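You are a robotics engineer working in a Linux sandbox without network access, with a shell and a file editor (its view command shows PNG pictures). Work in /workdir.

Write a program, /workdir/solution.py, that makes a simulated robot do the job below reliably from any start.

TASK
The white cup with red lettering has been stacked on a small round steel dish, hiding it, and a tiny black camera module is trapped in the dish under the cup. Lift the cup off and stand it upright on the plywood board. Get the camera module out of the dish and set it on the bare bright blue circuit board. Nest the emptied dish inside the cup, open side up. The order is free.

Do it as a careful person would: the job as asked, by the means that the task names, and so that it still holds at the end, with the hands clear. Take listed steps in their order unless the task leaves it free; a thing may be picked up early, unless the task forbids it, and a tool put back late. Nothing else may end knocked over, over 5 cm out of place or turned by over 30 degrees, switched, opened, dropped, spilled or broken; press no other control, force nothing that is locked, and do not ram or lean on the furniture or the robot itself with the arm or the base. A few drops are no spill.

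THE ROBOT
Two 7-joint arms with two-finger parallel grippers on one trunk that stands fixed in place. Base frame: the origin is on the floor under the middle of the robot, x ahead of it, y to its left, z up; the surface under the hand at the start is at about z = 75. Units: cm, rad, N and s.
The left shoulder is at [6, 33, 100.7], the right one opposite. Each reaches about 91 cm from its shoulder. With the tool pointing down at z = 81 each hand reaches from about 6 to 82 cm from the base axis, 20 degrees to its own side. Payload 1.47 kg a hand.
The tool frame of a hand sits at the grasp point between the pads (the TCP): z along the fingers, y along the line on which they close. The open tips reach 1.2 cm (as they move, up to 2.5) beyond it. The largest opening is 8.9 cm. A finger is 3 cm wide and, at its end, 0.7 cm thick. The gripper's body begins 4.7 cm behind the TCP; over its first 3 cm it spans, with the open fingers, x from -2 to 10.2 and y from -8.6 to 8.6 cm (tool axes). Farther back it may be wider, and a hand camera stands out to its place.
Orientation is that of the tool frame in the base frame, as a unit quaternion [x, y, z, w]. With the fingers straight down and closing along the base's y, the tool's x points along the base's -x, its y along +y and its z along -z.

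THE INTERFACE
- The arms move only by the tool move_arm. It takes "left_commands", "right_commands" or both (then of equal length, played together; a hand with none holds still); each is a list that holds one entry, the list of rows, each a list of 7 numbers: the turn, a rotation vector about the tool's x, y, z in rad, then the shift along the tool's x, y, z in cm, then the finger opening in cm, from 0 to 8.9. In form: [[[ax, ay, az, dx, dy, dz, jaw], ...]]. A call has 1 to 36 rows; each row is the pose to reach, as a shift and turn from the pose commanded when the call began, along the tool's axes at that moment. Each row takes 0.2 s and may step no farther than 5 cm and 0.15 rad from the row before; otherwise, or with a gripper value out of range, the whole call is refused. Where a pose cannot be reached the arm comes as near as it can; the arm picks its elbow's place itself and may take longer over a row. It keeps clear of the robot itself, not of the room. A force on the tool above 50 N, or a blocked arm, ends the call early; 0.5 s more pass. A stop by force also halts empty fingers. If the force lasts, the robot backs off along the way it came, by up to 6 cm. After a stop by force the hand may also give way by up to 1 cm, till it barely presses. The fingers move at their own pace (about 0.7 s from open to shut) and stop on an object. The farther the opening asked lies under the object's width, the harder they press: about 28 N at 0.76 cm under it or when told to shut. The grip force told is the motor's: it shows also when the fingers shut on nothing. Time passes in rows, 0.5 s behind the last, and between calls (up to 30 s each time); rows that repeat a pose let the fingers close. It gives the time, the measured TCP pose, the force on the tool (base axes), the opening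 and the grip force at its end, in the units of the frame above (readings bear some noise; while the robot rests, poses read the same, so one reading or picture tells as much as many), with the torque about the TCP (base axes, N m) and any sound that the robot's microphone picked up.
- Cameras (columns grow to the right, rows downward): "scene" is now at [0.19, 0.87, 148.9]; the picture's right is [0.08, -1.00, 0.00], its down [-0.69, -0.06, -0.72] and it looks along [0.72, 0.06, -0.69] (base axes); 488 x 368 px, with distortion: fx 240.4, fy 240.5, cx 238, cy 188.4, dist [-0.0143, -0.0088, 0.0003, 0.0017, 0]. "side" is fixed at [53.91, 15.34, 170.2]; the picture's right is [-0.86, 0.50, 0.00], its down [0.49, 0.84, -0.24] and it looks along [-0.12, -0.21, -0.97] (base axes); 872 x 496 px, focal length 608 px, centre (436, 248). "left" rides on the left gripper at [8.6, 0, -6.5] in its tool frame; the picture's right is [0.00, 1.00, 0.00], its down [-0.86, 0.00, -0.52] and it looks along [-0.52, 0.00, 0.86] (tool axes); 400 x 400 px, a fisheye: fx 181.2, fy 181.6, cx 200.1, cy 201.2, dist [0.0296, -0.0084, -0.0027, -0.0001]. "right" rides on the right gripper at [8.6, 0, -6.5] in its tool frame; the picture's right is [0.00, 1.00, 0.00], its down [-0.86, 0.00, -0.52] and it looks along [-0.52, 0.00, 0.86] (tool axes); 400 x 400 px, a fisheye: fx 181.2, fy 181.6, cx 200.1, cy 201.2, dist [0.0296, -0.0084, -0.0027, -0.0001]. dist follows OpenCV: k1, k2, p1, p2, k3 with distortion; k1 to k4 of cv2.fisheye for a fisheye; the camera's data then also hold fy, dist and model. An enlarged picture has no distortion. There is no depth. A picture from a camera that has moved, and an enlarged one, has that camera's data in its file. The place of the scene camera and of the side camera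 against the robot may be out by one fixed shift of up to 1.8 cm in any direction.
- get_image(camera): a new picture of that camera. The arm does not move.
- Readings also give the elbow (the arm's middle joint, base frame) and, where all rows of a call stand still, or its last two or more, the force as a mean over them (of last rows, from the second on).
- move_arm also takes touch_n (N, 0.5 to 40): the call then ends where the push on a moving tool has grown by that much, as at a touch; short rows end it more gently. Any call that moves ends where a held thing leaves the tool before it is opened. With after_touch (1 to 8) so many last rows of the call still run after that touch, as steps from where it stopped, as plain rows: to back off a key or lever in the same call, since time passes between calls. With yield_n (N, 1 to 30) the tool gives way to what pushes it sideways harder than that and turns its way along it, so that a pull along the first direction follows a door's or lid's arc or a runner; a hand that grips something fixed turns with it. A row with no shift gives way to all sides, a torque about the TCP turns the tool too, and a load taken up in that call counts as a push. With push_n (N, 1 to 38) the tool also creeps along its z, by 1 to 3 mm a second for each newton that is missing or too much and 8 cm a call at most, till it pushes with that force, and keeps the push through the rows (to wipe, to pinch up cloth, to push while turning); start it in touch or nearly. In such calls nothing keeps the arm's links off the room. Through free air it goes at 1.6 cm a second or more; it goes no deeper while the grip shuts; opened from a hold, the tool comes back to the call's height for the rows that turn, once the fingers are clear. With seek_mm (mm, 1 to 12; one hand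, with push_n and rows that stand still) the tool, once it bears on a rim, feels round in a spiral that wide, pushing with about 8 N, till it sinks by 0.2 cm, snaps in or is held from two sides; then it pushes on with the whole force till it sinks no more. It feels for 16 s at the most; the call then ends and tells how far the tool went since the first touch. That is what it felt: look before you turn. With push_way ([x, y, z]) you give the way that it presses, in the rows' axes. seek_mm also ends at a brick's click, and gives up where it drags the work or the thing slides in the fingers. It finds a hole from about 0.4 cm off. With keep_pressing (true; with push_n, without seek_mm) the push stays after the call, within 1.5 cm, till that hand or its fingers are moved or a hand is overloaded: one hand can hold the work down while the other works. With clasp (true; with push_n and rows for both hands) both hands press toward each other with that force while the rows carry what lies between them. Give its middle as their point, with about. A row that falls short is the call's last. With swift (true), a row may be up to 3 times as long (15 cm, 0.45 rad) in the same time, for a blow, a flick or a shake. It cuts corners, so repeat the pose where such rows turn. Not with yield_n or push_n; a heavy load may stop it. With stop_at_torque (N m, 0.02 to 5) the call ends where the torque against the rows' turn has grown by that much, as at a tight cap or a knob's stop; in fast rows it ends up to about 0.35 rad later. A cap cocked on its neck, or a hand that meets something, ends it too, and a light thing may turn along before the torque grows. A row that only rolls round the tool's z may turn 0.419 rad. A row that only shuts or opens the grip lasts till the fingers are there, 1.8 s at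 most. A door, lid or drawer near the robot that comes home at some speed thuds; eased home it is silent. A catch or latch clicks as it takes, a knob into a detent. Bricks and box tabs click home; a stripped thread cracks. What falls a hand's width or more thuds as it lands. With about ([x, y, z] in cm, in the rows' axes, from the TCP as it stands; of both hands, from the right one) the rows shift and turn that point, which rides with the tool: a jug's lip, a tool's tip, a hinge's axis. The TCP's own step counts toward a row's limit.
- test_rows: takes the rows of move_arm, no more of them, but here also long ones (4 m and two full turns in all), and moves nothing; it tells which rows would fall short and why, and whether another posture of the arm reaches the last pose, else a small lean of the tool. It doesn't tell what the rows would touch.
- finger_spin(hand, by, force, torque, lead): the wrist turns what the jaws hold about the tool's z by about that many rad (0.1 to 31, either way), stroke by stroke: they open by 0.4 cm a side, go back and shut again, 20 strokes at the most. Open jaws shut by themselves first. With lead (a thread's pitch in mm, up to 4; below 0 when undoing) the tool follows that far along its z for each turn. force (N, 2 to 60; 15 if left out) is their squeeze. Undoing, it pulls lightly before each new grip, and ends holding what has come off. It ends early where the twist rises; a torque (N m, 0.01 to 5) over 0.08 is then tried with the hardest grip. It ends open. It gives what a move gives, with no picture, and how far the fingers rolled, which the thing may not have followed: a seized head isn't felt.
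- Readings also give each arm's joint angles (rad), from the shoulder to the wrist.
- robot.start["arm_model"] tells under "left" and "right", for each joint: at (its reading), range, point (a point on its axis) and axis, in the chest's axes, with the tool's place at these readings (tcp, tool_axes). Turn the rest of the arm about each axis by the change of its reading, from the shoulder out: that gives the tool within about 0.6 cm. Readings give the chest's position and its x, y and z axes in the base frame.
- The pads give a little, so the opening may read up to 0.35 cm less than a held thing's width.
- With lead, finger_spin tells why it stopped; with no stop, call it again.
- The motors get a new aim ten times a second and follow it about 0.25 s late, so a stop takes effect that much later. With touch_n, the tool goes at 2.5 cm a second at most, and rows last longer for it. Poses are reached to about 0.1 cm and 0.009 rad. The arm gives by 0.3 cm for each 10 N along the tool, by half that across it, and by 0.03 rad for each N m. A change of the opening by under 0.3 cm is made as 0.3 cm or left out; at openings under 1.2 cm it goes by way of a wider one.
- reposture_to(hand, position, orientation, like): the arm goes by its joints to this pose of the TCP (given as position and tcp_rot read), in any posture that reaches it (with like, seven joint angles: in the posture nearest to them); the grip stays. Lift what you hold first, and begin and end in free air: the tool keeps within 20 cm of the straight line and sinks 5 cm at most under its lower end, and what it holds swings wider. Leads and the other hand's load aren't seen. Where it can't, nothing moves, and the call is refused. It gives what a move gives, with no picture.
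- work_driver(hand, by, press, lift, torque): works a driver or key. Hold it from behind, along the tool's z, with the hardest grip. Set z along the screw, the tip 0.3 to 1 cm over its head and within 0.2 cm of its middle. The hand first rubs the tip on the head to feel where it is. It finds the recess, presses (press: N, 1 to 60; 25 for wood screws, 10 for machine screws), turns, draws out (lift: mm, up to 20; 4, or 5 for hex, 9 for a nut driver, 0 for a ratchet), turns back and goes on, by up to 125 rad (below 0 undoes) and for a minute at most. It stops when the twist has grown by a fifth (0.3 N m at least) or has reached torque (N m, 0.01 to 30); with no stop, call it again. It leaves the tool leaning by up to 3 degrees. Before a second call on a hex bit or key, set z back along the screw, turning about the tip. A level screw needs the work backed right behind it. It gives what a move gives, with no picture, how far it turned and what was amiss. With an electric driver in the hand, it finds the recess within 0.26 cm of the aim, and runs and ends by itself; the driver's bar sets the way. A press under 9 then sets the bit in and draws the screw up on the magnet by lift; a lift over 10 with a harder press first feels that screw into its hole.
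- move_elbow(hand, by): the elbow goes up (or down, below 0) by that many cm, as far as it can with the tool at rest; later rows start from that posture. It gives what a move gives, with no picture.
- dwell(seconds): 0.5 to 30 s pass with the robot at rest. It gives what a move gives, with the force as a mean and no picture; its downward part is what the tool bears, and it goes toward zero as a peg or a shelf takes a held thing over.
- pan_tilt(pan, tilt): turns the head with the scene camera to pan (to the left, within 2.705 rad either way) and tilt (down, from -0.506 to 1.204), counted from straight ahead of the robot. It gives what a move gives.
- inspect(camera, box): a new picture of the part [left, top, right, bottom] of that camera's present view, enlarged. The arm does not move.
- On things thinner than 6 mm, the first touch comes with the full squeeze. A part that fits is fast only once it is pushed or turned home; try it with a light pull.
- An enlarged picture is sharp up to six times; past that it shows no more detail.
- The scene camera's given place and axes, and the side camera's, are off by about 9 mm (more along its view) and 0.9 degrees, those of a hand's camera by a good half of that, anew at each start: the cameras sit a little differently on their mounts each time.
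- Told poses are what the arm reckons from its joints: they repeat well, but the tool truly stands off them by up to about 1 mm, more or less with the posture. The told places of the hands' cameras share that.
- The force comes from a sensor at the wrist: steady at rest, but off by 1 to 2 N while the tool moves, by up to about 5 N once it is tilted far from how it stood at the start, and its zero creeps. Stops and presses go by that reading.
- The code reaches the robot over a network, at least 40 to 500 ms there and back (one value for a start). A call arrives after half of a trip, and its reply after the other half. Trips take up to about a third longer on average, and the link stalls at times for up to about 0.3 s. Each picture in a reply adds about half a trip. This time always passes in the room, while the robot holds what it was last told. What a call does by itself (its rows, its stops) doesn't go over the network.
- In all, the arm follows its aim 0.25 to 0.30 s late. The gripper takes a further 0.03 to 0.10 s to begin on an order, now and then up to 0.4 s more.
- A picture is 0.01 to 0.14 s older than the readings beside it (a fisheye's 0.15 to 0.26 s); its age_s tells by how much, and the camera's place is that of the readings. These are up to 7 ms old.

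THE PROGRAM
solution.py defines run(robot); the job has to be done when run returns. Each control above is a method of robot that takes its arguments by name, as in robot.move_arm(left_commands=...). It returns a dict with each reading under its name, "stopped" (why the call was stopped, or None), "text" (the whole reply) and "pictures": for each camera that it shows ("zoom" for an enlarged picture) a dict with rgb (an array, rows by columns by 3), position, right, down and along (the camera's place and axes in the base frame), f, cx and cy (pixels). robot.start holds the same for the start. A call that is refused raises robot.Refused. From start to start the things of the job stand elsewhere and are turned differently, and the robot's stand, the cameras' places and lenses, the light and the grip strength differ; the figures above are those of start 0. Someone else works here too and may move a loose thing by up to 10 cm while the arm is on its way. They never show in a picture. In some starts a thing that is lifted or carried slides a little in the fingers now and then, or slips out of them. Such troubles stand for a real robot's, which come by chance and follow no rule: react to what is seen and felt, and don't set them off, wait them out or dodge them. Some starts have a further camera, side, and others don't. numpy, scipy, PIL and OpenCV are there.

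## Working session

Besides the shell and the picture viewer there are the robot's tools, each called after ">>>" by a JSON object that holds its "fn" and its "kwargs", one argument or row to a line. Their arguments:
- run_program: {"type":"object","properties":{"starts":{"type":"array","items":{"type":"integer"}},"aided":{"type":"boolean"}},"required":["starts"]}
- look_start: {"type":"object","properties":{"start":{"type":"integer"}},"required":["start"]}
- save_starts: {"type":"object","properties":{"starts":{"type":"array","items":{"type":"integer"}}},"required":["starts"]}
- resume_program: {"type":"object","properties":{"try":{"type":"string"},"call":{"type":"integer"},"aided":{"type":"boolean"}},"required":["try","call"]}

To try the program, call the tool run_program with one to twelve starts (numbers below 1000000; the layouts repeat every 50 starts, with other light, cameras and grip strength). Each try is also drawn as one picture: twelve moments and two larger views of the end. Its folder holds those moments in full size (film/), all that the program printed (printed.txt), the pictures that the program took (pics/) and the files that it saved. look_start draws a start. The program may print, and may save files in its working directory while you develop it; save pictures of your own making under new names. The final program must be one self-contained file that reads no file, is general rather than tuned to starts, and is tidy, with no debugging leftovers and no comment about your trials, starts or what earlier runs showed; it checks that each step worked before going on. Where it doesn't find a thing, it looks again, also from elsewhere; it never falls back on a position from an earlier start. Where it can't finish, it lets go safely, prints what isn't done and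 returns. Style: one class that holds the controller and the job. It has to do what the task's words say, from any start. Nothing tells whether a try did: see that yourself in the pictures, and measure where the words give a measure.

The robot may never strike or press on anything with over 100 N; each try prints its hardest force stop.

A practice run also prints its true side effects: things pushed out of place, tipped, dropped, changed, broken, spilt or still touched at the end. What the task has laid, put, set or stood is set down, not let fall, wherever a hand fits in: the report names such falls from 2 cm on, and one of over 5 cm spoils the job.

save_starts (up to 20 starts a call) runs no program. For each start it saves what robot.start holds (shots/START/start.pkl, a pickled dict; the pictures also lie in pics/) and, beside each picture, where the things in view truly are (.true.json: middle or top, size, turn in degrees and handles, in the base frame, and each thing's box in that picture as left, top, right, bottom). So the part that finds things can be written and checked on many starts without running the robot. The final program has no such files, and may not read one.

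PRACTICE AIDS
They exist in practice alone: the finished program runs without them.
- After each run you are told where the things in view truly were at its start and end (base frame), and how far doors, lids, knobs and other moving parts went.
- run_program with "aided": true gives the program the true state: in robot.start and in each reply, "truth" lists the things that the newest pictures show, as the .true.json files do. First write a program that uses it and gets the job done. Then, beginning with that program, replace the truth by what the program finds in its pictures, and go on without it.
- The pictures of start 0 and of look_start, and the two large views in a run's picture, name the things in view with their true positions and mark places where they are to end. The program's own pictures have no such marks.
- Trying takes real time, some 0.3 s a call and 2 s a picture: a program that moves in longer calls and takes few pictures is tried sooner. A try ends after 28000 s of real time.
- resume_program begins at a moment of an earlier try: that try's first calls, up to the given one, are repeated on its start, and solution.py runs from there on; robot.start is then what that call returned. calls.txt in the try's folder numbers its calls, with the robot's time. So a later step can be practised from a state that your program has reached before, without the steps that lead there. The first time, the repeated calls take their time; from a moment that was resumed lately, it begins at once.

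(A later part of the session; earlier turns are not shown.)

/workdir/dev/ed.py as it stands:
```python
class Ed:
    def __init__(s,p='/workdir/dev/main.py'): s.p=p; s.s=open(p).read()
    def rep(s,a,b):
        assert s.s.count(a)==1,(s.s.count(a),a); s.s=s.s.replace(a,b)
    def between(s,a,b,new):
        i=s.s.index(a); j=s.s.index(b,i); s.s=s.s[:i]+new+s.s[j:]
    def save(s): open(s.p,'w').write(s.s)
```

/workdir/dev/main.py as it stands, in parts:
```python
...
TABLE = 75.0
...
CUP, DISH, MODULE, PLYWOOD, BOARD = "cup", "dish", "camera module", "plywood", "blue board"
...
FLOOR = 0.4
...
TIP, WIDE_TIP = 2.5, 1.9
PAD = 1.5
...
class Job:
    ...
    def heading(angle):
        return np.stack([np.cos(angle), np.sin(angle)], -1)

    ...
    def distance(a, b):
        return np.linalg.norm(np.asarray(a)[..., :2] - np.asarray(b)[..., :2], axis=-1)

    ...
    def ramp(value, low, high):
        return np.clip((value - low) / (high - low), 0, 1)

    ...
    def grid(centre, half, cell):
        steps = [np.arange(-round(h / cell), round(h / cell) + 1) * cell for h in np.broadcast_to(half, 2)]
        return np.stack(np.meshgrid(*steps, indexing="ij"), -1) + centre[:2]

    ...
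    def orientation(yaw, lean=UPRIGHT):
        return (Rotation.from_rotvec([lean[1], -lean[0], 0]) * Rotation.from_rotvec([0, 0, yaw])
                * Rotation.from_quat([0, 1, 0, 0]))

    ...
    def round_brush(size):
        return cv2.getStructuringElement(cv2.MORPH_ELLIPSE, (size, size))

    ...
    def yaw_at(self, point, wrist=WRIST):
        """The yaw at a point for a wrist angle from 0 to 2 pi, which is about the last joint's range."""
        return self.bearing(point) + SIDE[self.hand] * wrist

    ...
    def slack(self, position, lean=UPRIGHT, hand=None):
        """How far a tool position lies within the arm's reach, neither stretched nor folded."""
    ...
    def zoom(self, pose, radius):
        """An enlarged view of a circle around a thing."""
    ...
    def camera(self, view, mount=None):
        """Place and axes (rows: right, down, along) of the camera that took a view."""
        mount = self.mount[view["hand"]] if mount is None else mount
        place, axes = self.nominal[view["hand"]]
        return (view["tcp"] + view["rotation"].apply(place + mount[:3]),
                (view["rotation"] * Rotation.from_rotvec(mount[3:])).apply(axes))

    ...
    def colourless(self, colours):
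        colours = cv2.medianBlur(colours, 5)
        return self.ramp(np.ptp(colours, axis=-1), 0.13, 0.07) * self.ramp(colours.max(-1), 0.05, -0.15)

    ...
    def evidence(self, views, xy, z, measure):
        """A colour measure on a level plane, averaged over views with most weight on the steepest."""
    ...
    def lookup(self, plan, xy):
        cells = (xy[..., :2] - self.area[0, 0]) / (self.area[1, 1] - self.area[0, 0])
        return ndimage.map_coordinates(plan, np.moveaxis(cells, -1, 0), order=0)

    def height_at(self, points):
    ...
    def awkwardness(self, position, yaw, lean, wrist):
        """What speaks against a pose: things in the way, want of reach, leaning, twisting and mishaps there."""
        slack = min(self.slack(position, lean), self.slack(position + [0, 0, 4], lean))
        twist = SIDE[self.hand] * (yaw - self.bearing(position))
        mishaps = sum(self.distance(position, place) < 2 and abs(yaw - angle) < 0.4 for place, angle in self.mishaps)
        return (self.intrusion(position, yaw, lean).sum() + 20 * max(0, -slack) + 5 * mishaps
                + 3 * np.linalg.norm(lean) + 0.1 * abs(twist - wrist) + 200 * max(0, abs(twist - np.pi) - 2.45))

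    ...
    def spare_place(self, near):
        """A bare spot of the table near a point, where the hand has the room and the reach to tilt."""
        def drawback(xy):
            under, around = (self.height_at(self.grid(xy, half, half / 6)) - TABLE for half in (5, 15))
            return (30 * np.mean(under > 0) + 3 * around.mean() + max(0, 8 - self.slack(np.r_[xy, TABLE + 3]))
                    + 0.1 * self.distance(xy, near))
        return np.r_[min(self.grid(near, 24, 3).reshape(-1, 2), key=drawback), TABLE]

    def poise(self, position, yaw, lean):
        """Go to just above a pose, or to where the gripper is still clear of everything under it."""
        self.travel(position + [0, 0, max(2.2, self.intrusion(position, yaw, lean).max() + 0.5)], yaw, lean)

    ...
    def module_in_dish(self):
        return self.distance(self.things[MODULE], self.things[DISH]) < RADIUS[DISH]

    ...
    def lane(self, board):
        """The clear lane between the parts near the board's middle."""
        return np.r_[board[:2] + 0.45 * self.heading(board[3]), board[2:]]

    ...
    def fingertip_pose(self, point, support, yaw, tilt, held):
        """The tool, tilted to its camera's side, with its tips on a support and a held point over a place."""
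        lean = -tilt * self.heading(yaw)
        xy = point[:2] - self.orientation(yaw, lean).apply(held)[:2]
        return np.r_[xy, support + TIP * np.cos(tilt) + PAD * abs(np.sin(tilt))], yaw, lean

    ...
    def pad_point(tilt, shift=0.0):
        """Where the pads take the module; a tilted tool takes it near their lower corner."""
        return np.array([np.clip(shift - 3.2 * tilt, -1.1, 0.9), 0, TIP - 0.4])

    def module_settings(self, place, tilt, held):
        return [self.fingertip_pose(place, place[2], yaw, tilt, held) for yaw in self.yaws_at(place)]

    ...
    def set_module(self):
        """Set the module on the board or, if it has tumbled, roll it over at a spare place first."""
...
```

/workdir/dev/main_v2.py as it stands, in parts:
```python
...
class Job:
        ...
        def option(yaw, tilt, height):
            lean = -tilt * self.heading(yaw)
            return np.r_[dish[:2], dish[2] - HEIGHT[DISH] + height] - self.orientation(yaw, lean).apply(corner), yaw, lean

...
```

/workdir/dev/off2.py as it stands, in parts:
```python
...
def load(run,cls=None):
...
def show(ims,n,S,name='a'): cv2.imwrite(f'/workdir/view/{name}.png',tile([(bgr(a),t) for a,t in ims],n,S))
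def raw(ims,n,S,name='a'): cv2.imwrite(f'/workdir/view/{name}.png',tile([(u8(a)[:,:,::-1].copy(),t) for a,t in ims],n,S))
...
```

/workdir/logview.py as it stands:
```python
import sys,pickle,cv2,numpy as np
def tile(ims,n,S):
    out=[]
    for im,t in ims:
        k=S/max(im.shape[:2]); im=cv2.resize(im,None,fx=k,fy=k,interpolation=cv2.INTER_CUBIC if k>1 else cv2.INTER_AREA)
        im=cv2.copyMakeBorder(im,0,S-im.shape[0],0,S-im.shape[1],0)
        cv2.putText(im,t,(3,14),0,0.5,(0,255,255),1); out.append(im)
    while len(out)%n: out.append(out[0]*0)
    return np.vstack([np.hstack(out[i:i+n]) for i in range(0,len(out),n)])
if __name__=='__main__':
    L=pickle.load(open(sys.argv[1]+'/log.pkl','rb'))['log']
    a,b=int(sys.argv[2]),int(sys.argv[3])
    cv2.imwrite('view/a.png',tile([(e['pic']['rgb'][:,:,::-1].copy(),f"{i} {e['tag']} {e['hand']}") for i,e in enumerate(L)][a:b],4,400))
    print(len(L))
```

>>> {"fn": "run_program", "kwargs": {
  "starts": [1219,1223,1228,1236,1243,1246],
  "aided": true
}}

```text
start 1219: the program ran to its end; ended at 303 s after 190 calls; force stops 0; side effects: none; picture: runs/030_start1219/film.png
truly, at the start (base frame, cm): white tool cup middle [46.8, -12.0, 81.7], turned 90.0 degrees; plywood work board middle [43.0, 8.3, 75.4], turned -66.0 degrees; blue main board middle [49.4, -24.9, 75.1], turned 148.0 degrees; black board brush middle [55.5, 11.5, 75.8], turned 87.0 degrees; steel tweezers middle [34.7, -39.0, 75.4], turned 90.0 degrees; tweezers leg middle [35.3, -40.0, 75.4], turned to -0.0 degrees (shut 0.0, open 5.0)
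truly, at the end (base frame, cm): white tool cup middle [43.1, 8.2, 81.2], turned 111.0 degrees; plywood work board middle [43.0, 8.3, 75.4], turned -66.0 degrees; camera module middle [62.3, -20.4, 75.4], turned -169.0 degrees; blue main board middle [49.4, -24.9, 75.1], turned 148.0 degrees; steel parts dish middle [46.8, -12.0, 75.7], turned 90.0 degrees; pale phone mid-frame middle [59.1, -28.0, 75.3], turned 95.0 degrees; iron stand middle [78.3, -10.3, 79.2], turned 90.0 degrees; tip sponge middle [83.9, -10.3, 76.0]; small white cable box middle [71.5, -44.5, 76.5], turned 162.0 degrees; solder reel middle [64.0, 7.5, 76.3], turned 90.0 degrees; black antenna board middle [85.9, -1.9, 75.1], turned 93.0 degrees; red main switch middle [83.3, -48.7, 81.8], turned to 12.0 degrees (shut -12.0, open 12.0); tweezers leg middle [35.3, -40.0, 75.4], turned to -0.0 degrees (shut 0.0, open 5.0); steel tweezers middle [34.7, -39.0, 75.4], turned 90.0 degrees; white adaptor box middle [56.5, -55.0, 78.0], turned 86.0 degrees; black board brush middle [55.5, 11.5, 75.8], turned 87.0 degrees
truly, parts that move: tweezers leg turns from 0 (shut) to 5 (open) degrees: -0 at the start, -0 to -0 on the way, -0 at the end; red main switch turns from -12 (shut) to 12 (open) degrees: 12 at the start, 12 to 12 on the way, 12 at the end
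NOTE grasp lens true 0 [46.8, -12.0, 75.8] d=0.12 tilts 0.00 0.00
Trouble the camera module is not in the fingers
NOTE grasp lens true 0 [61.3, -19.9, 75.4] d=0.15 tilts 0.00 0.00
Trouble: the fingers missed the camera module.
NOTE grasp lens true 0 [61.3, -20.0, 75.4] d=0.17 tilts 0.00 0.00
Trouble: the fingers missed the camera module.
NOTE grasp lens true 0 [61.7, -20.0, 75.4] d=0.09 tilts 0.00 0.00
Trouble: the fingers missed the camera module.
NOTE grasp lens true 0 [61.6, -20.0, 75.4] d=0.10 tilts 0.00 0.00
Trouble: the fingers missed the camera module.
NOTE grasp lens true 0 [61.7, -20.0, 75.4] d=0.10 tilts 0.00 0.00
Trouble: the fingers missed the camera module.
NOTE grasp lens true 0 [61.9, -20.0, 75.4] d=0.11 tilts 0.00 0.00
Trouble: the fingers missed the camera module.
NOTE grasp lens true 0 [61.4, -20.1, 75.4] d=0.18 tilts 0.00 0.00
Trouble: the fingers missed the camera module.
NOTE grasp lens true 0 [62.1, -20.1, 75.4] d=0.08 tilts 0.00 0.00
Trouble: the fingers missed the camera module.
NOTE result False 0 [62.3, -20.4, 75.4] 302.9

start 1223: the program ran to its end; ended at 589 s after 302 calls; force stops 0; side effects: none; picture: runs/030_start1223/film.png
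truly, at the start (base frame, cm): white tool cup middle [46.8, -17.0, 81.7], turned 90.0 degrees; plywood work board middle [47.0, 10.0, 75.4], turned 90.0 degrees; blue main board middle [59.1, -14.4, 75.1], turned -140.0 degrees; black board brush middle [55.5, 6.5, 75.8], turned 87.0 degrees
truly, at the end (base frame, cm): white tool cup middle [47.0, 10.1, 81.2], turned 116.0 degrees; plywood work board middle [47.0, 10.0, 75.4], turned 90.0 degrees; camera module middle [56.6, -25.3, 75.4], turned 55.0 degrees; blue main board middle [59.1, -14.4, 75.1], turned -140.0 degrees; steel parts dish middle [46.8, -17.0, 75.7], turned 90.0 degrees; steel tweezers middle [34.7, -44.0, 75.4], turned 90.0 degrees; tweezers leg middle [35.3, -45.0, 75.4], turned to -0.0 degrees (shut 0.0, open 5.0); pale phone mid-frame middle [59.0, -33.8, 75.3], turned 95.0 degrees; white adaptor box middle [56.5, -60.0, 78.0], turned 86.0 degrees; red glue box middle [67.5, 41.0, 81.0], turned 95.0 degrees; small white cable box middle [71.5, -49.5, 76.5], turned 162.0 degrees; red screwdriver middle [57.5, 22.5, 75.6], turned 160.0 degrees
truly, parts that move: tweezers leg turns from 0 (shut) to 5 (open) degrees: -0 at the start, -0 to -0 on the way, -0 at the end; phone louder key slides from 0 (shut) to 1 (open) mm: -0 at the start, -0 to -0 on the way, -0 at the end; red main switch turns from -12 (shut) to 12 (open) degrees: 12 at the start, 12 to 12 on the way, 12 at the end; right socket switch turns from -12 (shut) to 12 (open) degrees: -12 at the start, -12 to -12 on the way, -12 at the end
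NOTE grasp lens true 0 [46.8, -17.0, 75.8] d=0.13 tilts 0.00 0.00
Trouble the camera module is not in the fingers
NOTE grasp side true 90 [42.0, -11.1, 75.6] d=0.10 tilts 0.00 0.95
NOTE grasp back true 180 [36.2, -11.5, 75.4] d=0.17 tilts 1.05 -0.45
NOTE grasp lens true 0 [37.6, -11.0, 75.4] d=0.07 tilts 0.00 0.00
NOTE result True 7 [59.4, -14.8, 75.6] 262.6
NOTE grasp lens true 7 [59.4, -14.8, 75.6] d=0.22 tilts 0.00 0.00
Trouble the camera module is not in the fingers
NOTE grasp back true 158 [59.6, -25.5, 75.5] d=0.13 tilts 1.05 -0.45
NOTE grasp side true 90 [55.2, -25.3, 75.6] d=0.11 tilts 0.00 0.95
NOTE grasp lens true 0 [55.4, -25.5, 75.4] d=0.25 tilts 0.00 0.00
Trouble: the fingers missed the camera module.
NOTE grasp lens true 0 [56.0, -26.1, 75.4] d=0.10 tilts 0.00 0.00
Trouble: the fingers missed the camera module.
NOTE grasp lens true 0 [56.6, -25.3, 75.4] d=0.15 tilts 0.00 0.00
Trouble: the fingers missed the camera module.
NOTE grasp lens true 0 [56.6, -25.3, 75.4] d=0.26 tilts 0.00 0.00
Trouble: the fingers missed the camera module.
NOTE grasp lens true 0 [56.6, -25.3, 75.4] d=0.15 tilts 0.00 0.00
Trouble: the fingers missed the camera module.
Trouble: the camera module is nowhere to be seen.
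NOTE result False 0 [56.6, -25.3, 75.4] 587.8

start 1228: the program ran to its end; ended at 171 s after 116 calls; force stops 0; side effects: camera module tipped; picture: runs/030_start1228/film.png
truly, at the start (base frame, cm): white tool cup middle [41.8, -17.0, 81.7], turned 90.0 degrees; plywood work board middle [34.8, 2.4, 75.4], turned -138.0 degrees; blue main board middle [60.4, -4.9, 75.1], turned -123.0 degrees; black board brush middle [50.5, 6.5, 75.8], turned 87.0 degrees; solder reel middle [59.0, 2.5, 76.3], turned 90.0 degrees; red screwdriver middle [52.5, 22.5, 75.6], turned 160.0 degrees
truly, at the end (base frame, cm): white tool cup middle [34.6, 2.5, 81.2], turned 117.0 degrees; plywood work board middle [34.8, 2.4, 75.4], turned -138.0 degrees; camera module middle [62.5, -8.0, 75.5], turned -59.0 degrees; blue main board middle [60.4, -4.9, 75.1], turned -123.0 degrees; steel parts dish middle [41.8, -17.0, 75.7], turned 90.0 degrees; iron stand middle [73.3, -15.3, 79.2], turned 90.0 degrees; brass wool middle [73.9, -15.3, 76.4], turned 90.0 degrees; pale phone mid-frame middle [54.0, -33.0, 75.3], turned 95.0 degrees; tip sponge middle [78.9, -15.3, 76.0]; small white cable box middle [66.5, -49.5, 76.5], turned 162.0 degrees; black antenna board middle [80.9, -6.9, 75.1], turned 93.0 degrees; blue smartphone middle [91.8, -27.4, 75.4], turned 83.0 degrees; red main switch middle [78.2, -53.7, 81.8], turned to 12.0 degrees (shut -12.0, open 12.0); solder reel middle [59.0, 2.5, 76.3], turned 90.0 degrees; phone battery middle [72.6, 5.6, 75.4], turned 87.0 degrees; red glue box middle [62.5, 41.0, 81.0], turned 95.0 degrees
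truly, parts that move: tweezers leg turns from 0 (shut) to 5 (open) degrees: -0 at the start, -0 to -0 on the way, -0 at the end; phone louder key slides from 0 (shut) to 1 (open) mm: -0 at the start, -0 to -0 on the way, -0 at the end; phone quieter key slides from 0 (shut) to 1 (open) mm: -0 at the start, -0 to -0 on the way, -0 at the end; far board screw turns from 0 (shut) to 360 (open) degrees: 0 at the start, 0 to 0 on the way, 0 at the end; red main switch turns from -12 (shut) to 12 (open) degrees: 12 at the start, 12 to 12 on the way, 12 at the end
NOTE grasp lens true 0 [41.8, -17.0, 75.8] d=0.05 tilts 0.00 0.00
Trouble the camera module is not in the fingers
Trouble: the camera module is nowhere to be seen.
NOTE result False 180 [62.5, -8.0, 75.5] 171.0

start 1236: the program ran to its end; ended at 579 s after 383 calls; force stops 0; side effects: none; picture: runs/030_start1236/film.png
truly, at the start (base frame, cm): white tool cup middle [41.8, -7.0, 81.7], turned 90.0 degrees; plywood work board middle [42.0, 20.0, 75.4], turned 90.0 degrees; blue main board middle [40.3, -18.6, 75.1], turned -53.0 degrees; black board brush middle [50.5, 16.5, 75.8], turned 87.0 degrees; solder reel middle [59.0, 12.5, 76.3], turned 90.0 degrees; tweezers leg middle [30.3, -35.0, 75.4], turned to -0.0 degrees (shut 0.0, open 5.0); steel tweezers middle [29.7, -34.0, 75.4], turned 90.0 degrees; pale phone mid-frame middle [54.0, -23.0, 75.3], turned 95.0 degrees
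truly, at the end (base frame, cm): white tool cup middle [42.0, 20.2, 81.2], turned 121.0 degrees; plywood work board middle [42.0, 20.0, 75.4], turned 90.0 degrees; camera module middle [40.9, -18.2, 75.5], turned -157.0 degrees; blue main board middle [40.5, -18.3, 75.1], turned -53.0 degrees; steel parts dish middle [41.8, -7.0, 75.7], turned 90.0 degrees; tweezers leg middle [30.3, -35.0, 75.4], turned to -0.0 degrees (shut 0.0, open 5.0); steel tweezers middle [29.7, -34.0, 75.4], turned 90.0 degrees; pale phone mid-frame middle [54.0, -23.0, 75.3], turned 95.0 degrees; white adaptor box middle [51.5, -50.0, 78.0], turned 86.0 degrees; small white cable box middle [66.5, -39.5, 76.5], turned 162.0 degrees; red screwdriver middle [52.5, 32.5, 75.6], turned 160.0 degrees; red glue box middle [62.5, 51.0, 81.0], turned 95.0 degrees; black board brush middle [50.5, 16.5, 75.8], turned 87.0 degrees; red tool kit box middle [64.0, 50.2, 77.1], turned 84.0 degrees; iron stand middle [73.3, -5.3, 79.2], turned 90.0 degrees; dark phone mid-frame middle [64.0, 29.5, 75.3], turned 82.0 degrees
truly, parts that move: tweezers leg turns from 0 (shut) to 5 (open) degrees: -0 at the start, -0 to -0 on the way, -0 at the end; red main switch turns from -12 (shut) to 12 (open) degrees: 12 at the start, 12 to 12 on the way, 12 at the end; phone power key slides from 0 (shut) to 1 (open) mm: -0 at the start, -0 to -0 on the way, -0 at the end
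NOTE grasp lens true 0 [41.8, -7.0, 75.8] d=0.21 tilts 0.00 0.00
Trouble the camera module is not in the fingers
NOTE grasp back true 180 [36.8, -5.1, 75.4] d=0.20 tilts 1.05 -0.45
NOTE grasp side true 90 [33.2, -1.8, 75.6] d=0.10 tilts 0.00 0.00
Trouble: the fingers missed the camera module.
NOTE grasp side true 90 [38.5, -2.1, 75.6] d=0.07 tilts 0.00 0.00
NOTE grasp side true 90 [32.5, -5.1, 75.6] d=0.22 tilts 0.00 0.95
NOTE grasp back true 180 [32.7, -4.7, 75.4] d=0.16 tilts 1.05 -0.45
NOTE grasp side true 90 [32.6, -4.3, 75.6] d=0.11 tilts 0.00 0.95
NOTE grasp back true 180 [32.8, -4.0, 75.4] d=0.15 tilts 0.00 0.00
NOTE result True 180 [40.7, -18.4, 75.5] 332.3
NOTE grasp back true 180 [40.7, -18.4, 75.5] d=0.11 tilts 1.05 -0.45
Trouble the camera module is not in the fingers
NOTE grasp back true 180 [51.8, -6.4, 75.4] d=0.15 tilts 1.05 -0.45
NOTE grasp lens true 0 [51.3, -10.4, 75.4] d=0.20 tilts 0.00 0.00
NOTE result True 0 [40.8, -18.3, 75.5] 441.3
NOTE grasp lens true 0 [40.8, -18.3, 75.5] d=0.15 tilts 0.00 0.00
Trouble the camera module is not in the fingers
NOTE grasp lens true 0 [49.1, -20.7, 75.4] d=0.04 tilts 0.00 0.00
Trouble: the fingers missed the camera module.
NOTE grasp lens true 0 [49.2, -21.2, 75.4] d=0.07 tilts 0.00 0.00
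Trouble: the fingers missed the camera module.
NOTE grasp lens true 0 [48.8, -21.3, 75.4] d=0.05 tilts 0.00 0.00
Trouble: the fingers missed the camera module.
NOTE grasp lens true 0 [48.8, -21.3, 75.4] d=0.02 tilts 0.00 0.00
NOTE result True 0 [40.9, -18.2, 75.5] 578.2

start 1243: the program ran to its end; ended at 612 s after 358 calls; force stops 0; side effects: none; picture: runs/030_start1243/film.png
truly, at the start (base frame, cm): white tool cup middle [51.8, -17.0, 81.7], turned 90.0 degrees; plywood work board middle [38.1, 10.1, 75.4], turned -93.0 degrees; blue main board middle [49.8, -4.1, 75.1], turned -172.0 degrees; black board brush middle [60.5, 6.5, 75.8], turned 87.0 degrees; solder reel middle [69.0, 2.5, 76.3], turned 90.0 degrees
truly, at the end (base frame, cm): white tool cup middle [37.8, 10.0, 81.2], turned 169.0 degrees; plywood work board middle [38.1, 10.1, 75.4], turned -93.0 degrees; camera module middle [49.9, -4.6, 75.6], turned -148.0 degrees; blue main board middle [49.8, -4.1, 75.1], turned -172.0 degrees; steel parts dish middle [51.8, -17.0, 75.7], turned 90.0 degrees; solder reel middle [69.0, 2.5, 76.3], turned 90.0 degrees; black board brush middle [60.5, 6.5, 75.8], turned 87.0 degrees; pale phone mid-frame middle [64.0, -33.0, 75.3], turned 95.0 degrees; iron stand middle [83.3, -15.3, 79.2], turned 90.0 degrees; tweezers leg middle [40.3, -45.0, 75.4], turned to -0.0 degrees (shut 0.0, open 5.0); steel tweezers middle [39.7, -44.0, 75.4], turned 90.0 degrees; brass wool middle [83.9, -15.3, 76.4], turned 90.0 degrees; red screwdriver middle [62.5, 22.5, 75.6], turned 160.0 degrees; phone battery middle [82.6, 5.6, 75.4], turned 87.0 degrees
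truly, parts that move: tweezers leg turns from 0 (shut) to 5 (open) degrees: -0 at the start, -0 to -0 on the way, -0 at the end; red main switch turns from -12 (shut) to 12 (open) degrees: 12 at the start, 12 to 12 on the way, 12 at the end
NOTE grasp lens true 0 [51.8, -17.0, 75.8] d=0.15 tilts 0.00 0.00
Trouble the camera module is not in the fingers
NOTE grasp side true 90 [66.3, -14.8, 75.6] d=0.12 tilts 0.00 0.00
Trouble: the fingers missed the camera module.
NOTE grasp side true 90 [72.6, -7.2, 75.6] d=0.11 tilts 0.60 0.60
NOTE grasp side true 90 [60.5, -16.3, 75.6] d=0.06 tilts 0.00 0.95
NOTE grasp lens true 0 [60.2, -16.5, 75.4] d=0.07 tilts 0.00 0.00
NOTE result True 6 [50.0, -4.6, 75.6] 263.9
NOTE grasp lens true 6 [50.0, -4.6, 75.6] d=0.07 tilts 0.00 0.00
Trouble the camera module is not in the fingers
NOTE grasp back true 180 [47.0, -11.0, 75.4] d=0.04 tilts 0.00 0.00
Trouble: the camera module is not in the fingers.
NOTE grasp side true 90 [56.5, -10.0, 75.6] d=0.06 tilts 0.95 0.00
NOTE grasp lens true 0 [59.7, -10.0, 75.4] d=0.05 tilts 0.00 0.00
NOTE result True 7 [50.0, -4.7, 75.6] 410.0
NOTE grasp lens true 7 [50.0, -4.7, 75.6] d=0.13 tilts 0.00 0.00
Trouble the camera module is not in the fingers
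NOTE grasp back true 90 [58.0, -17.9, 75.6] d=0.11 tilts 1.05 -0.45
NOTE grasp side true 90 [62.1, -17.1, 75.6] d=0.04 tilts 0.95 0.00
NOTE grasp lens true 0 [62.3, -17.1, 75.4] d=0.03 tilts 0.00 0.00
Trouble: the camera module is not in the fingers.
NOTE grasp lens true 0 [55.1, -9.9, 75.4] d=0.12 tilts 0.00 0.00
NOTE result True 6 [49.9, -4.6, 75.6] 610.2

start 1246: the program ran to its end; ended at 863 s after 466 calls; force stops 0; side effects: none; picture: runs/030_start1246/film.png
truly, at the start (base frame, cm): white tool cup middle [51.8, -7.0, 81.7], turned 90.0 degrees; plywood work board middle [45.7, 13.7, 75.4], turned 83.0 degrees; blue main board middle [60.4, 1.0, 75.1], turned 173.0 degrees; black board brush middle [60.5, 16.5, 75.8], turned 87.0 degrees; steel tweezers middle [39.7, -34.0, 75.4], turned 90.0 degrees; tweezers leg middle [40.3, -35.0, 75.4], turned to -0.0 degrees (shut 0.0, open 5.0)
truly, at the end (base frame, cm): white tool cup middle [45.6, 13.5, 81.2], turned 108.0 degrees; plywood work board middle [45.7, 13.7, 75.4], turned 83.0 degrees; camera module middle [60.3, 12.8, 75.4], turned 162.0 degrees; blue main board middle [60.4, 1.0, 75.1], turned 173.0 degrees; steel parts dish middle [51.8, -7.0, 75.7], turned 90.0 degrees; black board brush middle [61.6, 16.5, 75.8], turned 91.0 degrees; solder reel middle [69.0, 12.5, 76.3], turned 90.0 degrees; red screwdriver middle [62.5, 32.5, 75.6], turned 160.0 degrees; dark phone mid-frame middle [74.0, 29.5, 75.3], turned 82.0 degrees; phone battery middle [82.6, 15.6, 75.4], turned 88.0 degrees; small green sensor board middle [82.2, 21.2, 75.7], turned 100.0 degrees; opened white phone middle [82.8, 18.4, 75.3], turned 86.0 degrees; iron stand middle [83.3, -5.3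, 79.2], turned 90.0 degrees; steel tweezers middle [39.7, -34.0, 75.4], turned 90.0 degrees; tweezers leg middle [40.3, -35.0, 75.4], turned to -0.0 degrees (shut 0.0, open 5.0); brass wool middle [83.9, -5.3, 76.4], turned 90.0 degrees
truly, parts that move: tweezers leg turns from 0 (shut) to 5 (open) degrees: -0 at the start, -0 to -0 on the way, -0 at the end
NOTE grasp lens true 0 [51.8, -7.0, 75.8] d=0.13 tilts 0.00 0.00
Trouble the camera module is not in the fingers
NOTE grasp side true 90 [46.1, -16.2, 75.6] d=0.08 tilts 0.95 0.00
NOTE grasp lens true 0 [49.3, -13.3, 75.4] d=0.16 tilts 0.00 0.00
NOTE result True 6 [60.3, 0.5, 75.6] 235.0
NOTE grasp lens true 6 [60.3, 0.5, 75.6] d=0.25 tilts 0.00 0.00
Trouble the camera module is not in the fingers
NOTE grasp side true 101 [58.4, 1.8, 75.8] d=0.14 tilts 0.00 0.00
NOTE grasp side true 90 [58.7, 13.7, 75.6] d=0.07 tilts 0.00 0.00
NOTE grasp side true 90 [58.6, 13.7, 75.6] d=0.05 tilts 0.00 0.00
NOTE grasp side true 90 [58.6, 13.7, 75.6] d=0.04 tilts 0.00 0.00
NOTE grasp side true 90 [58.6, 13.7, 75.6] d=0.07 tilts 0.00 0.00
NOTE grasp side true 90 [58.5, 13.7, 75.6] d=0.04 tilts 0.00 0.00
NOTE grasp side true 90 [58.5, 13.7, 75.6] d=0.04 tilts 0.00 0.00
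NOTE result True 90 [60.5, 0.5, 75.7] 564.4
NOTE grasp side true 90 [60.5, 0.5, 75.7] d=0.15 tilts 0.15 0.15
Trouble the camera module is not in the fingers
NOTE grasp side true 90 [70.2, 2.8, 75.6] d=0.13 tilts 0.95 0.00
NOTE grasp lens true 0 [58.4, 11.6, 75.4] d=0.12 tilts 0.00 0.00
Trouble: the fingers missed the camera module.
NOTE grasp lens true 0 [58.7, 12.5, 75.4] d=0.09 tilts 0.40 0.40
Trouble: the fingers missed the camera module.
NOTE grasp lens true 0 [58.6, 12.4, 75.4] d=0.08 tilts 0.00 0.00
Trouble: the fingers missed the camera module.
NOTE grasp lens true 0 [58.8, 13.5, 75.4] d=0.09 tilts 0.00 0.00
Trouble: the fingers missed the camera module.
NOTE grasp lens true 0 [58.8, 13.4, 75.4] d=0.07 tilts 0.30 0.30
Trouble: the fingers missed the camera module.
NOTE grasp lens true 0 [58.8, 13.4, 75.4] d=0.17 tilts 0.00 0.00
Trouble: the fingers missed the camera module.
NOTE grasp lens true 0 [59.5, 13.1, 75.4] d=0.12 tilts 0.00 0.00
Trouble: the fingers missed the camera module.
NOTE result False 0 [60.3, 12.8, 75.4] 862.8
```

```bash
cd /workdir; cat > t27.py <<'EOF'
import sys; sys.path.insert(0,'dev')
from off2 import *
ims=[]
for r,sel in (('1219',(1,3,8)),('1223',(-7,-4,-1)),('1246',(-7,-4,-1)),('1236',(-6,-4))):
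    s,V=load('030_start'+r)
    vs=[(i,v) for i,v in enumerate(V) if 'set_module/locate/measure/zoom' in v['tag'] and s.distance(v['truth']['camera module']['centre'],s.camera(v)[0])<3.5 and v['rgb'].shape[0]>0]
    for k in sel:
        try: i,v=vs[k]; ims.append((v['rgb'],f'{r} {i}'))
        except IndexError: pass
s,V=load('030_start1228')
vs=[(i,v) for i,v in enumerate(V) if 'sight/zoom' in v['tag']]
for i,v in vs[1:4]: ims.append((v['rgb'],f'1228 {i}'))
raw(ims,5,252)
EOF
python t27.py; grep -n "SPOT\|Trou\|truth" runs/030_start1228/log.txt | tail -32 | cut -c1-150; grep -A1 "set_module/lower" runs/030_start1219/log.txt | grep -B1 "set_module/move" | cut -c1-150 | grep lower
```

```text
52:   SPOT job/set_module/locate/measure camera module 1.29 [ 41.84 -17.03  75.9    0.  ] #22
57:   SPOT job/set_module/approaches/still_there/still_there dish 0.83 [ 41.92 -16.92  76.4    0.  ] #23
62:      truth camera module [41.8, -17.0, 75.8] -> [41.7, -17.1, 77.6] 0 90.0
64:      truth camera module [41.7, -17.1, 77.6] -> [41.7, -17.1, 92.8] 0 90.0
66:      truth camera module [41.7, -17.1, 92.8] -> [56.2, -8.7, 93.3] 46 111.0
68:      truth camera module [56.2, -8.7, 93.3] -> [56.1, -8.6, 79.8] 46 111.0
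70:      truth camera module [56.1, -8.6, 79.8] -> [62.5, -8.0, 75.5] 180 -59.0
73:Trouble the camera module is not in the fingers
77:   SPOT job/set_module/locate/sight blue board 0.60 [60.36 -4.71 75.3   5.71] #24
78:   SPOT job/set_module/locate/measure blue board 0.65 [60.42 -4.88 75.3   5.71] #25
80:   SPOT job/set_module/locate/sight camera module 0.68 [62.24 -7.95 75.9   0.58] #26
82:   SPOT job/set_module/locate/measure camera module 0.28 [62.14 -8.13 75.9   4.19] #27
84:   SPOT job/set_module/locate/sight camera module 0.76 [62.5  -7.9  75.9   0.58] #28
86:   SPOT job/set_module/locate/measure camera module 0.39 [62.16 -8.08 75.9   3.98] #29
90:   SPOT job/set_module/locate/sight camera module 0.00 [52.21 -6.6  75.9   0.  ] #30
92:   SPOT job/set_module/locate/sight camera module 0.40 [46.99 -4.59 75.9   5.97] #31
94:   SPOT job/set_module/locate/measure camera module 0.30 [46.7  -4.95 75.9   0.73] #32
96:   SPOT job/set_module/locate/sight camera module 0.30 [ 47.21 -11.04  75.9    3.46] #33
98:   SPOT job/set_module/locate/sight camera module 0.00 [ 52.21 -23.72  75.9    0.  ] #34
100:   SPOT job/set_module/locate/sight camera module 0.28 [ 66.81 -14.39  75.9    4.4 ] #35
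104:   SPOT job/set_module/locate/sight camera module 0.65 [63.84 -5.17 75.9   0.79] #36
106:   SPOT job/set_module/locate/measure camera module 0.71 [62.57 -7.77 75.9   0.21] #37
108:   SPOT job/set_module/locate/sight camera module 0.00 [54.68  1.01 75.9   0.  ] #38
110:   SPOT job/set_module/locate/sight camera module 0.15 [47.25  7.45 75.9   0.79] #39
112:   SPOT job/set_module/locate/sight camera module 0.32 [46.89  2.92 75.9   2.83] #40
114:   SPOT job/set_module/locate/sight camera module 0.27 [41.89 -4.87 75.9   0.31] #41
116:   SPOT job/set_module/locate/sight camera module 0.47 [ 46.78 -17.72  75.9    3.25] #42
118:   SPOT job/set_module/locate/measure camera module 0.29 [ 46.73 -17.7   75.9    0.73] #43
120:   SPOT job/set_module/locate/sight camera module 0.18 [ 47.03 -26.6   75.9    0.79] #44
122:   SPOT job/set_module/locate/sight camera module 0.13 [ 56.33 -26.27  75.9    0.79] #45
124:   SPOT job/set_module/locate/sight camera module 0.11 [ 63.73 -12.61  75.9    3.56] #46
125:Trouble: the camera module is nowhere to be seen.
58 t=86.3 job/set_module/lower/move r [46.87, -12.1, 77.94] q=0.3,0.2,0.5 e=-28 F=[-0.3, -0.1, 1.0] op=2.18 TOUCH
79 t=124.3 job/set_module/lower/move r [61.24, -20.07, 78.13] q=0.2,0.0,-0.0 e=-29 F=[-0.1, -0.1, 0.3] op=2.18 TOUCH
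94 t=148.7 job/set_module/lower/move r [61.35, -20.16, 78.08] q=0.3,-0.1,1.5 e=-27 F=[-0.4, -0.1, 1.0] op=2.18 TOUCH
110 t=174.9 job/set_module/lower/move r [61.74, -20.08, 78.07] q=0.2,0.0,-1.6 e=-29 F=[-0.2, -0.2, 1.4] op=2.18 TOUCH
125 t=196.6 job/set_module/lower/move r [61.68, -20.07, 78.07] q=0.2,0.0,-0.0 e=-29 F=[0.1, -0.3, 0.7] op=2.18 TOUCH
141 t=219.8 job/set_module/lower/move r [61.65, -20.1, 78.06] q=0.2,0.0,-1.5 e=-29 F=[0.1, -0.4, 1.8] op=2.18 TOUCH
156 t=245.2 job/set_module/lower/move r [61.98, -20.06, 78.05] q=0.3,-0.1,1.5 e=-27 F=[-0.1, -0.8, 1.3] op=2.18 TOUCH
171 t=272.4 job/set_module/lower/move r [61.41, -20.28, 78.05] q=0.3,-0.1,1.5 e=-28 F=[-0.3, -0.6, 1.1] op=2.18 TOUCH
186 t=296.8 job/set_module/lower/move r [62.1, -20.12, 78.06] q=0.2,0.0,0.1 e=-28 F=[0.2, -0.3, 1.3] op=2.18 TOUCH
```

View /workdir/view/a.png

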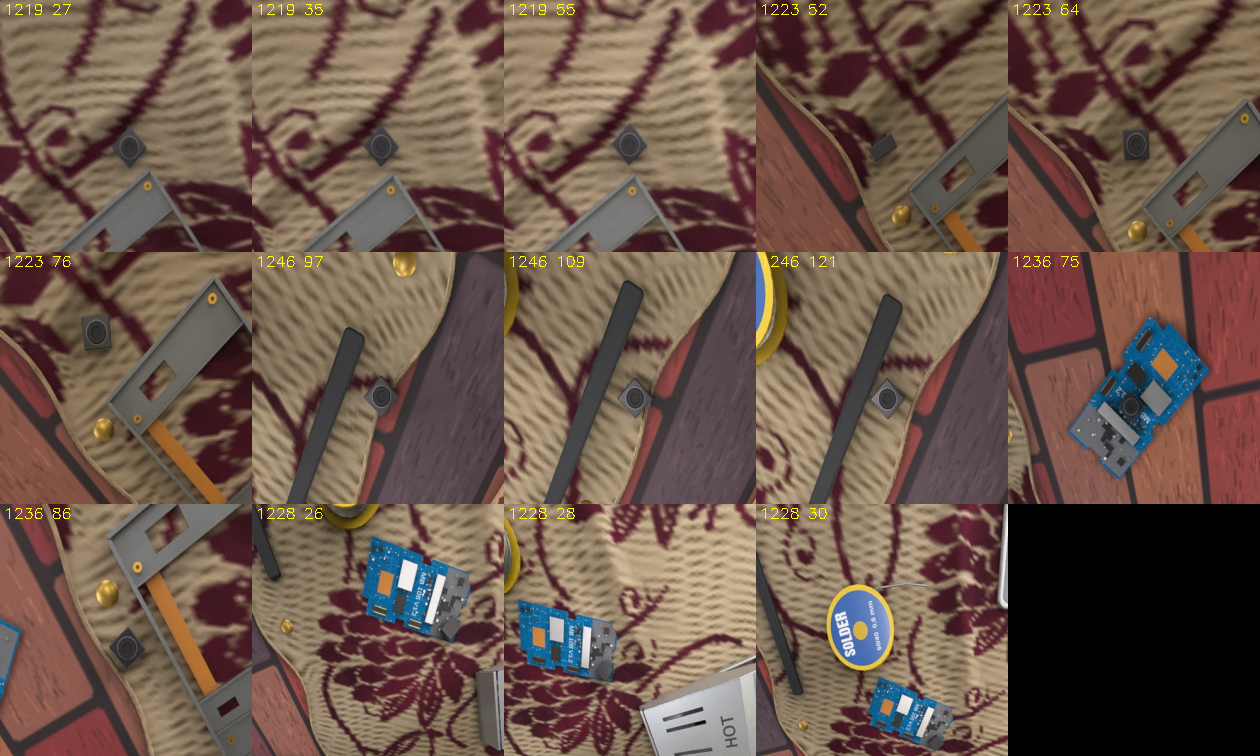

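```bash
cd /workdir; python - <<'EOF'
import sys; sys.path.insert(0,'dev')
from ed import Ed
e=Ed()
e.rep('''    def colourless(self, colours):
        colours = cv2.medianBlur(colours, 5)
        return self.ramp(np.ptp(colours, axis=-1), 0.13, 0.07) * self.ramp(colours.max(-1), 0.05, -0.15)
''','''    def colourless(self, colours):
        return self.ramp(np.ptp(colours, axis=-1), 0.13, 0.07)

    def dull(self, colours):
        colours = cv2.medianBlur(colours, 5)
        return self.colourless(colours) * self.ramp(colours.max(-1), 0.05, -0.15)
''')
e.rep("evidence = self.evidence(views, xy, z, self.colourless) * (from_dish","evidence = self.evidence(views, xy, z, self.dull) * (from_dish")
e.rep('''        """Evidence of small blocks: black ones in the dish, elsewhere colourless ones that were not there at the start."""''',
      '''        """Evidence of small blocks: black ones in the dish, elsewhere dull ones that were not there at the start."""''')
e.between('''    def spare_place(self''','''    def poise(self''','''    def spare_place(self, near):
        """A bare spot of the table near a point, where the hand has the room and the reach to tilt."""
        def drawback(xy):
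            under, around = self.grid(xy, 5, 0.5), self.grid(xy, 15, 2.5)
            return (30 * np.mean((self.height_at(under) > TABLE) + 3 * self.lookup(flat_things, under))
                    + 3 * np.mean(self.height_at(around) - TABLE) + max(0, 8 - self.slack(np.r_[xy, TABLE + 3]))
                    + 0.1 * self.distance(xy, near))

        flat_things = self.ramp(self.evidence(self.surveyed, self.area, TABLE + 0.5, self.colourless), 0.3, 0.6)
        return np.r_[min(self.grid(near, 24, 3).reshape(-1, 2), key=drawback), TABLE]

''')
e.between('''    def module_grasp(self''','''    def set_module(self''','''    def clutter_around(self, module, support):
        """Points of the flat things near the module, on which a fingertip could land."""
        xy, z = self.grid(module, 3.5, 0.15), support + 0.6
        found = (self.evidence([self.zoom(module, 4)], xy, z, self.colourless) > 0.5) & (self.distance(xy, module) > 1.1)
        return np.c_[xy[found], np.full(found.sum(), z)]

    def module_grasp(self, module, place, rolls):
        """A grasp, if possible square to the module's sides: its pose, the point held and the tilt to set it down at.

        A module that has tumbled is rolled a quarter turn by taking it at one tilt and setting it down at another.
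        """
        def setting(tilt):
            poses = self.module_settings(place, tilt, self.pad_point(tilt))
            return min(self.awkwardness(*pose, np.pi) for pose in poses)

        def crowding(position, yaw, lean):
            x, y, z = ((clutter - position) @ self.orientation(yaw, lean).as_matrix()).T
            return np.sqrt(np.sum((np.abs(x) < PAD + 0.3) & (np.abs(y) < 2.1) & (z < TIP)))

        tilts = np.arange(0, 0.66, 0.05)
        settings = {tilt: setting(tilt) for tilt in (*tilts, *(roll[2] for roll in rolls))}
        in_dish = self.module_in_dish()
        if in_dish:
            support, clutter = TABLE + FLOOR, np.zeros((0, 3))
            turns, tilts = range(4), [min(tilts, key=settings.get)]
        else:
            support = min(self.height_at(module[None])[0], TABLE + 1)
            turns, clutter = np.arange(12) / 3, self.clutter_around(module, support)
        middle, options = self.yaw_at(module, np.pi), []
        for quarters, first, last in [(turn, tilt, tilt) for turn in turns for tilt in tilts] + rolls:
            yaw = middle + (module[3] + quarters * np.pi / 2 - middle + np.pi) % (2 * np.pi) - np.pi
            for shift in [(self.things[DISH] - module)[:2] @ self.heading(yaw)] if in_dish else (0, -1, 1):
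                held = self.pad_point(max(first, last), shift)
                pose = self.fingertip_pose(module, support, yaw, first, held)
                cost = (self.awkwardness(*pose, np.pi) + settings[last] + 1.5 * crowding(*pose)
                        + 2 * (quarters % 1 > 0) + 0.5 * (not in_dish and shift != 0) - 15 * (last != first))
                options.append((cost, pose, held, last))
        return min(options, key=lambda option: option[0])[1:]

''')
e.save()
EOF
cat > t28.py <<'EOF'
import sys; sys.path.insert(0,'dev')
from off2 import *
import time
ims=[]
for r,sel in (('1219',(27,35,55)),('1223',(52,64,76)),('1246',(97,109,121)),('1236',(86,)),('1243',())):
    s,V=load('030_start'+r)
    s.shoulder={'left':np.array([6,33,100.7]),'right':np.array([6,-33,100.7])}
    import pickle
    st=pickle.load(open('shots/0/start.pkl','rb'))
    class R: start=st
    j=Job(R); s.shoulder,s.arm_length,s.tool_length,s.wrist_offset=j.shoulder,j.arm_length,j.tool_length,j.wrist_offset
    s.jaw={'left':2.2,'right':2.2}
    for i in sel:
        v=V[i]; s.hand=v['hand']; s.things=v['things']; t=v['truth']['camera module']
        m=np.r_[t['centre'][:2],75.9,np.radians(t['yaw'])]; s.things[MODULE]=m
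        s.zoom=lambda *a:v
        t0=time.time(); (p,yaw,lean),held,last=s.module_grasp(m,s.lane(s.things[BOARD]),[]); t0=time.time()-t0
        xy=s.grid(m,4,0.03); c,_=s.colours(v,xy,75.6); im=np.exp(c)*150
        for q in s.clutter_around(m,75):
            a,b=np.round((q[:2]-xy[0,0])/0.03).astype(int); im[a-1:a+1,b-1:b+1]=(0,255,0)
        x,y,z=np.moveaxis((np.dstack([xy,np.full(xy.shape[:2],75.6)])-p)@s.orientation(yaw,lean).as_matrix(),-1,0)
        f=(np.abs(x)<PAD)&(np.abs(np.abs(y)-1.45)<0.35)&(z<TIP); im[f]=im[f]*0.5+(128,0,0)
        ims.append((im,f'{r} {i} tilt {last:.2f} {t0:.1f}s'))
    if sel:
        sp=s.spare_place(m); xy=s.area
        fl=s.ramp(s.evidence(s.surveyed,xy,75.5,s.colourless),0.3,0.6)
        im=np.dstack([s.evidence(s.surveyed,xy,75,lambda c:np.exp(c[...,k])) for k in range(3)])*150
        im[...,1]+=fl*150; im[...,2]+=(s.height_at(xy)>75)*100
        im[np.abs(s.distance(xy,sp)-4)<0.3]=(255,255,0); im[s.distance(xy,m)<0.8]=(255,0,0)
        ims.append((im,r))
show(ims,4,315)
EOF
python t28.py
```

```text
(no output)
```

View /workdir/view/a.png

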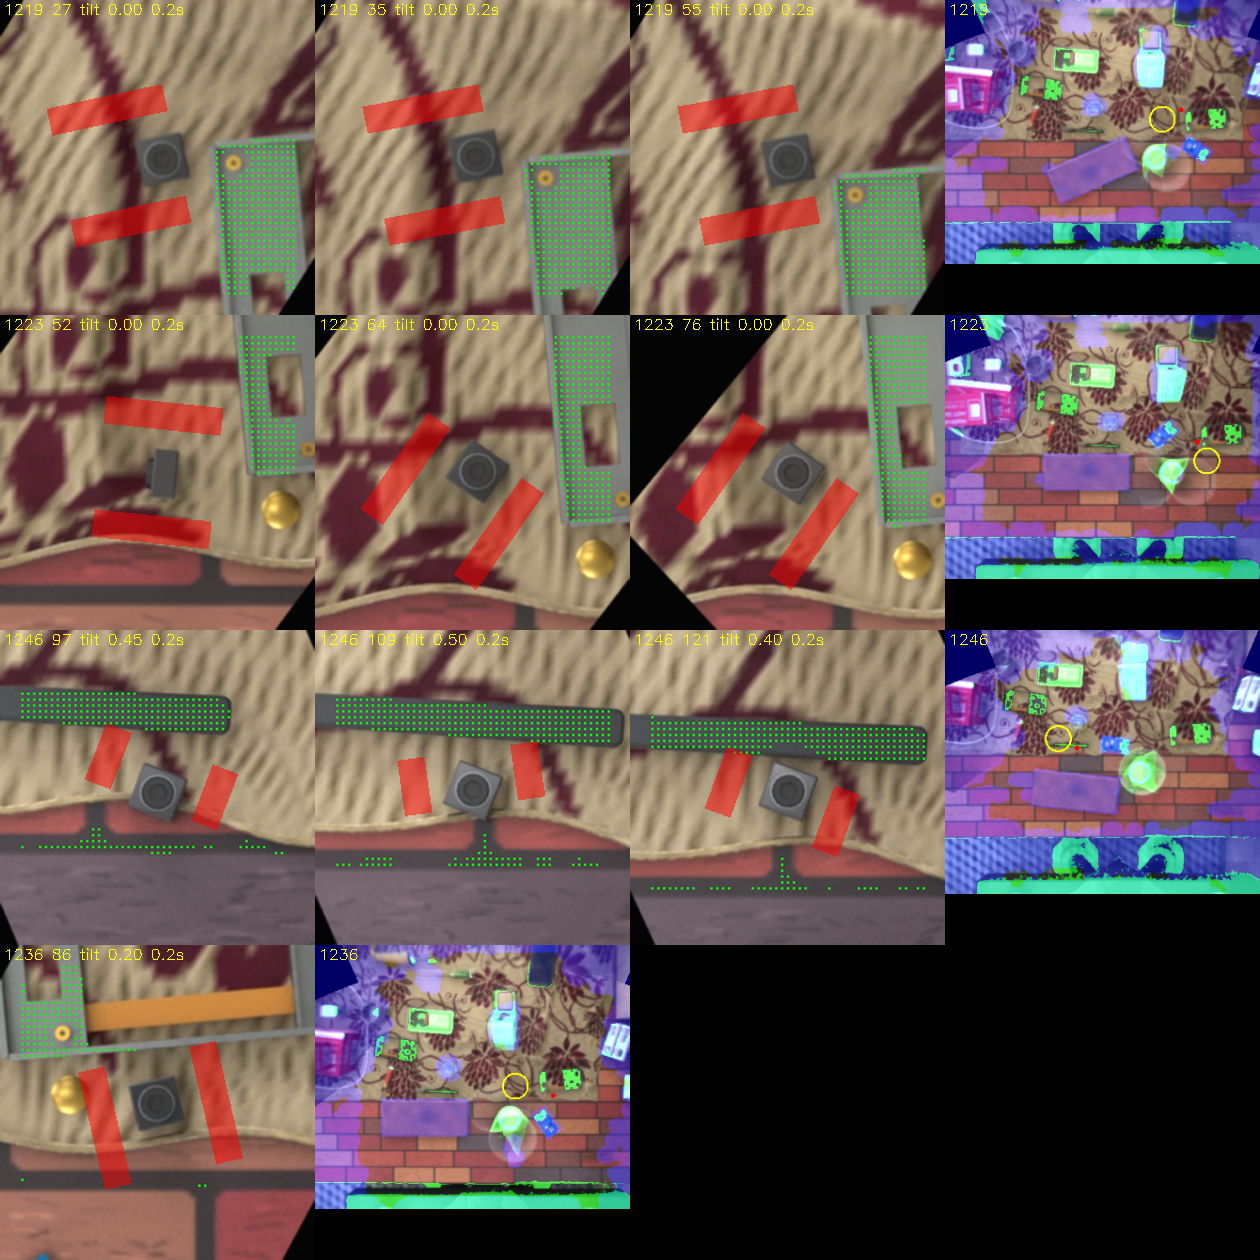

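```bash
cd /workdir; python - <<'EOF'
import sys; sys.path.insert(0,'dev')
from ed import Ed
e=Ed()
e.rep('''        flat_things = self.ramp(self.evidence(self.surveyed, self.area, TABLE + 0.5, self.colourless), 0.3, 0.6)
''','''        colourless = self.evidence(self.surveyed, self.area, TABLE + 0.5, self.colourless)
        flat_things = cv2.dilate(self.ramp(colourless, 0.3, 0.6), self.round_brush(9))
''')
e.rep("+ 3 * self.lookup(flat_things, under))","+ self.lookup(flat_things, under))")
e.save()
EOF
cat dev/main.py dev/dbg.py dev/x3.py > solution.py; python -c "import solution"
```

```text
(no output)
```

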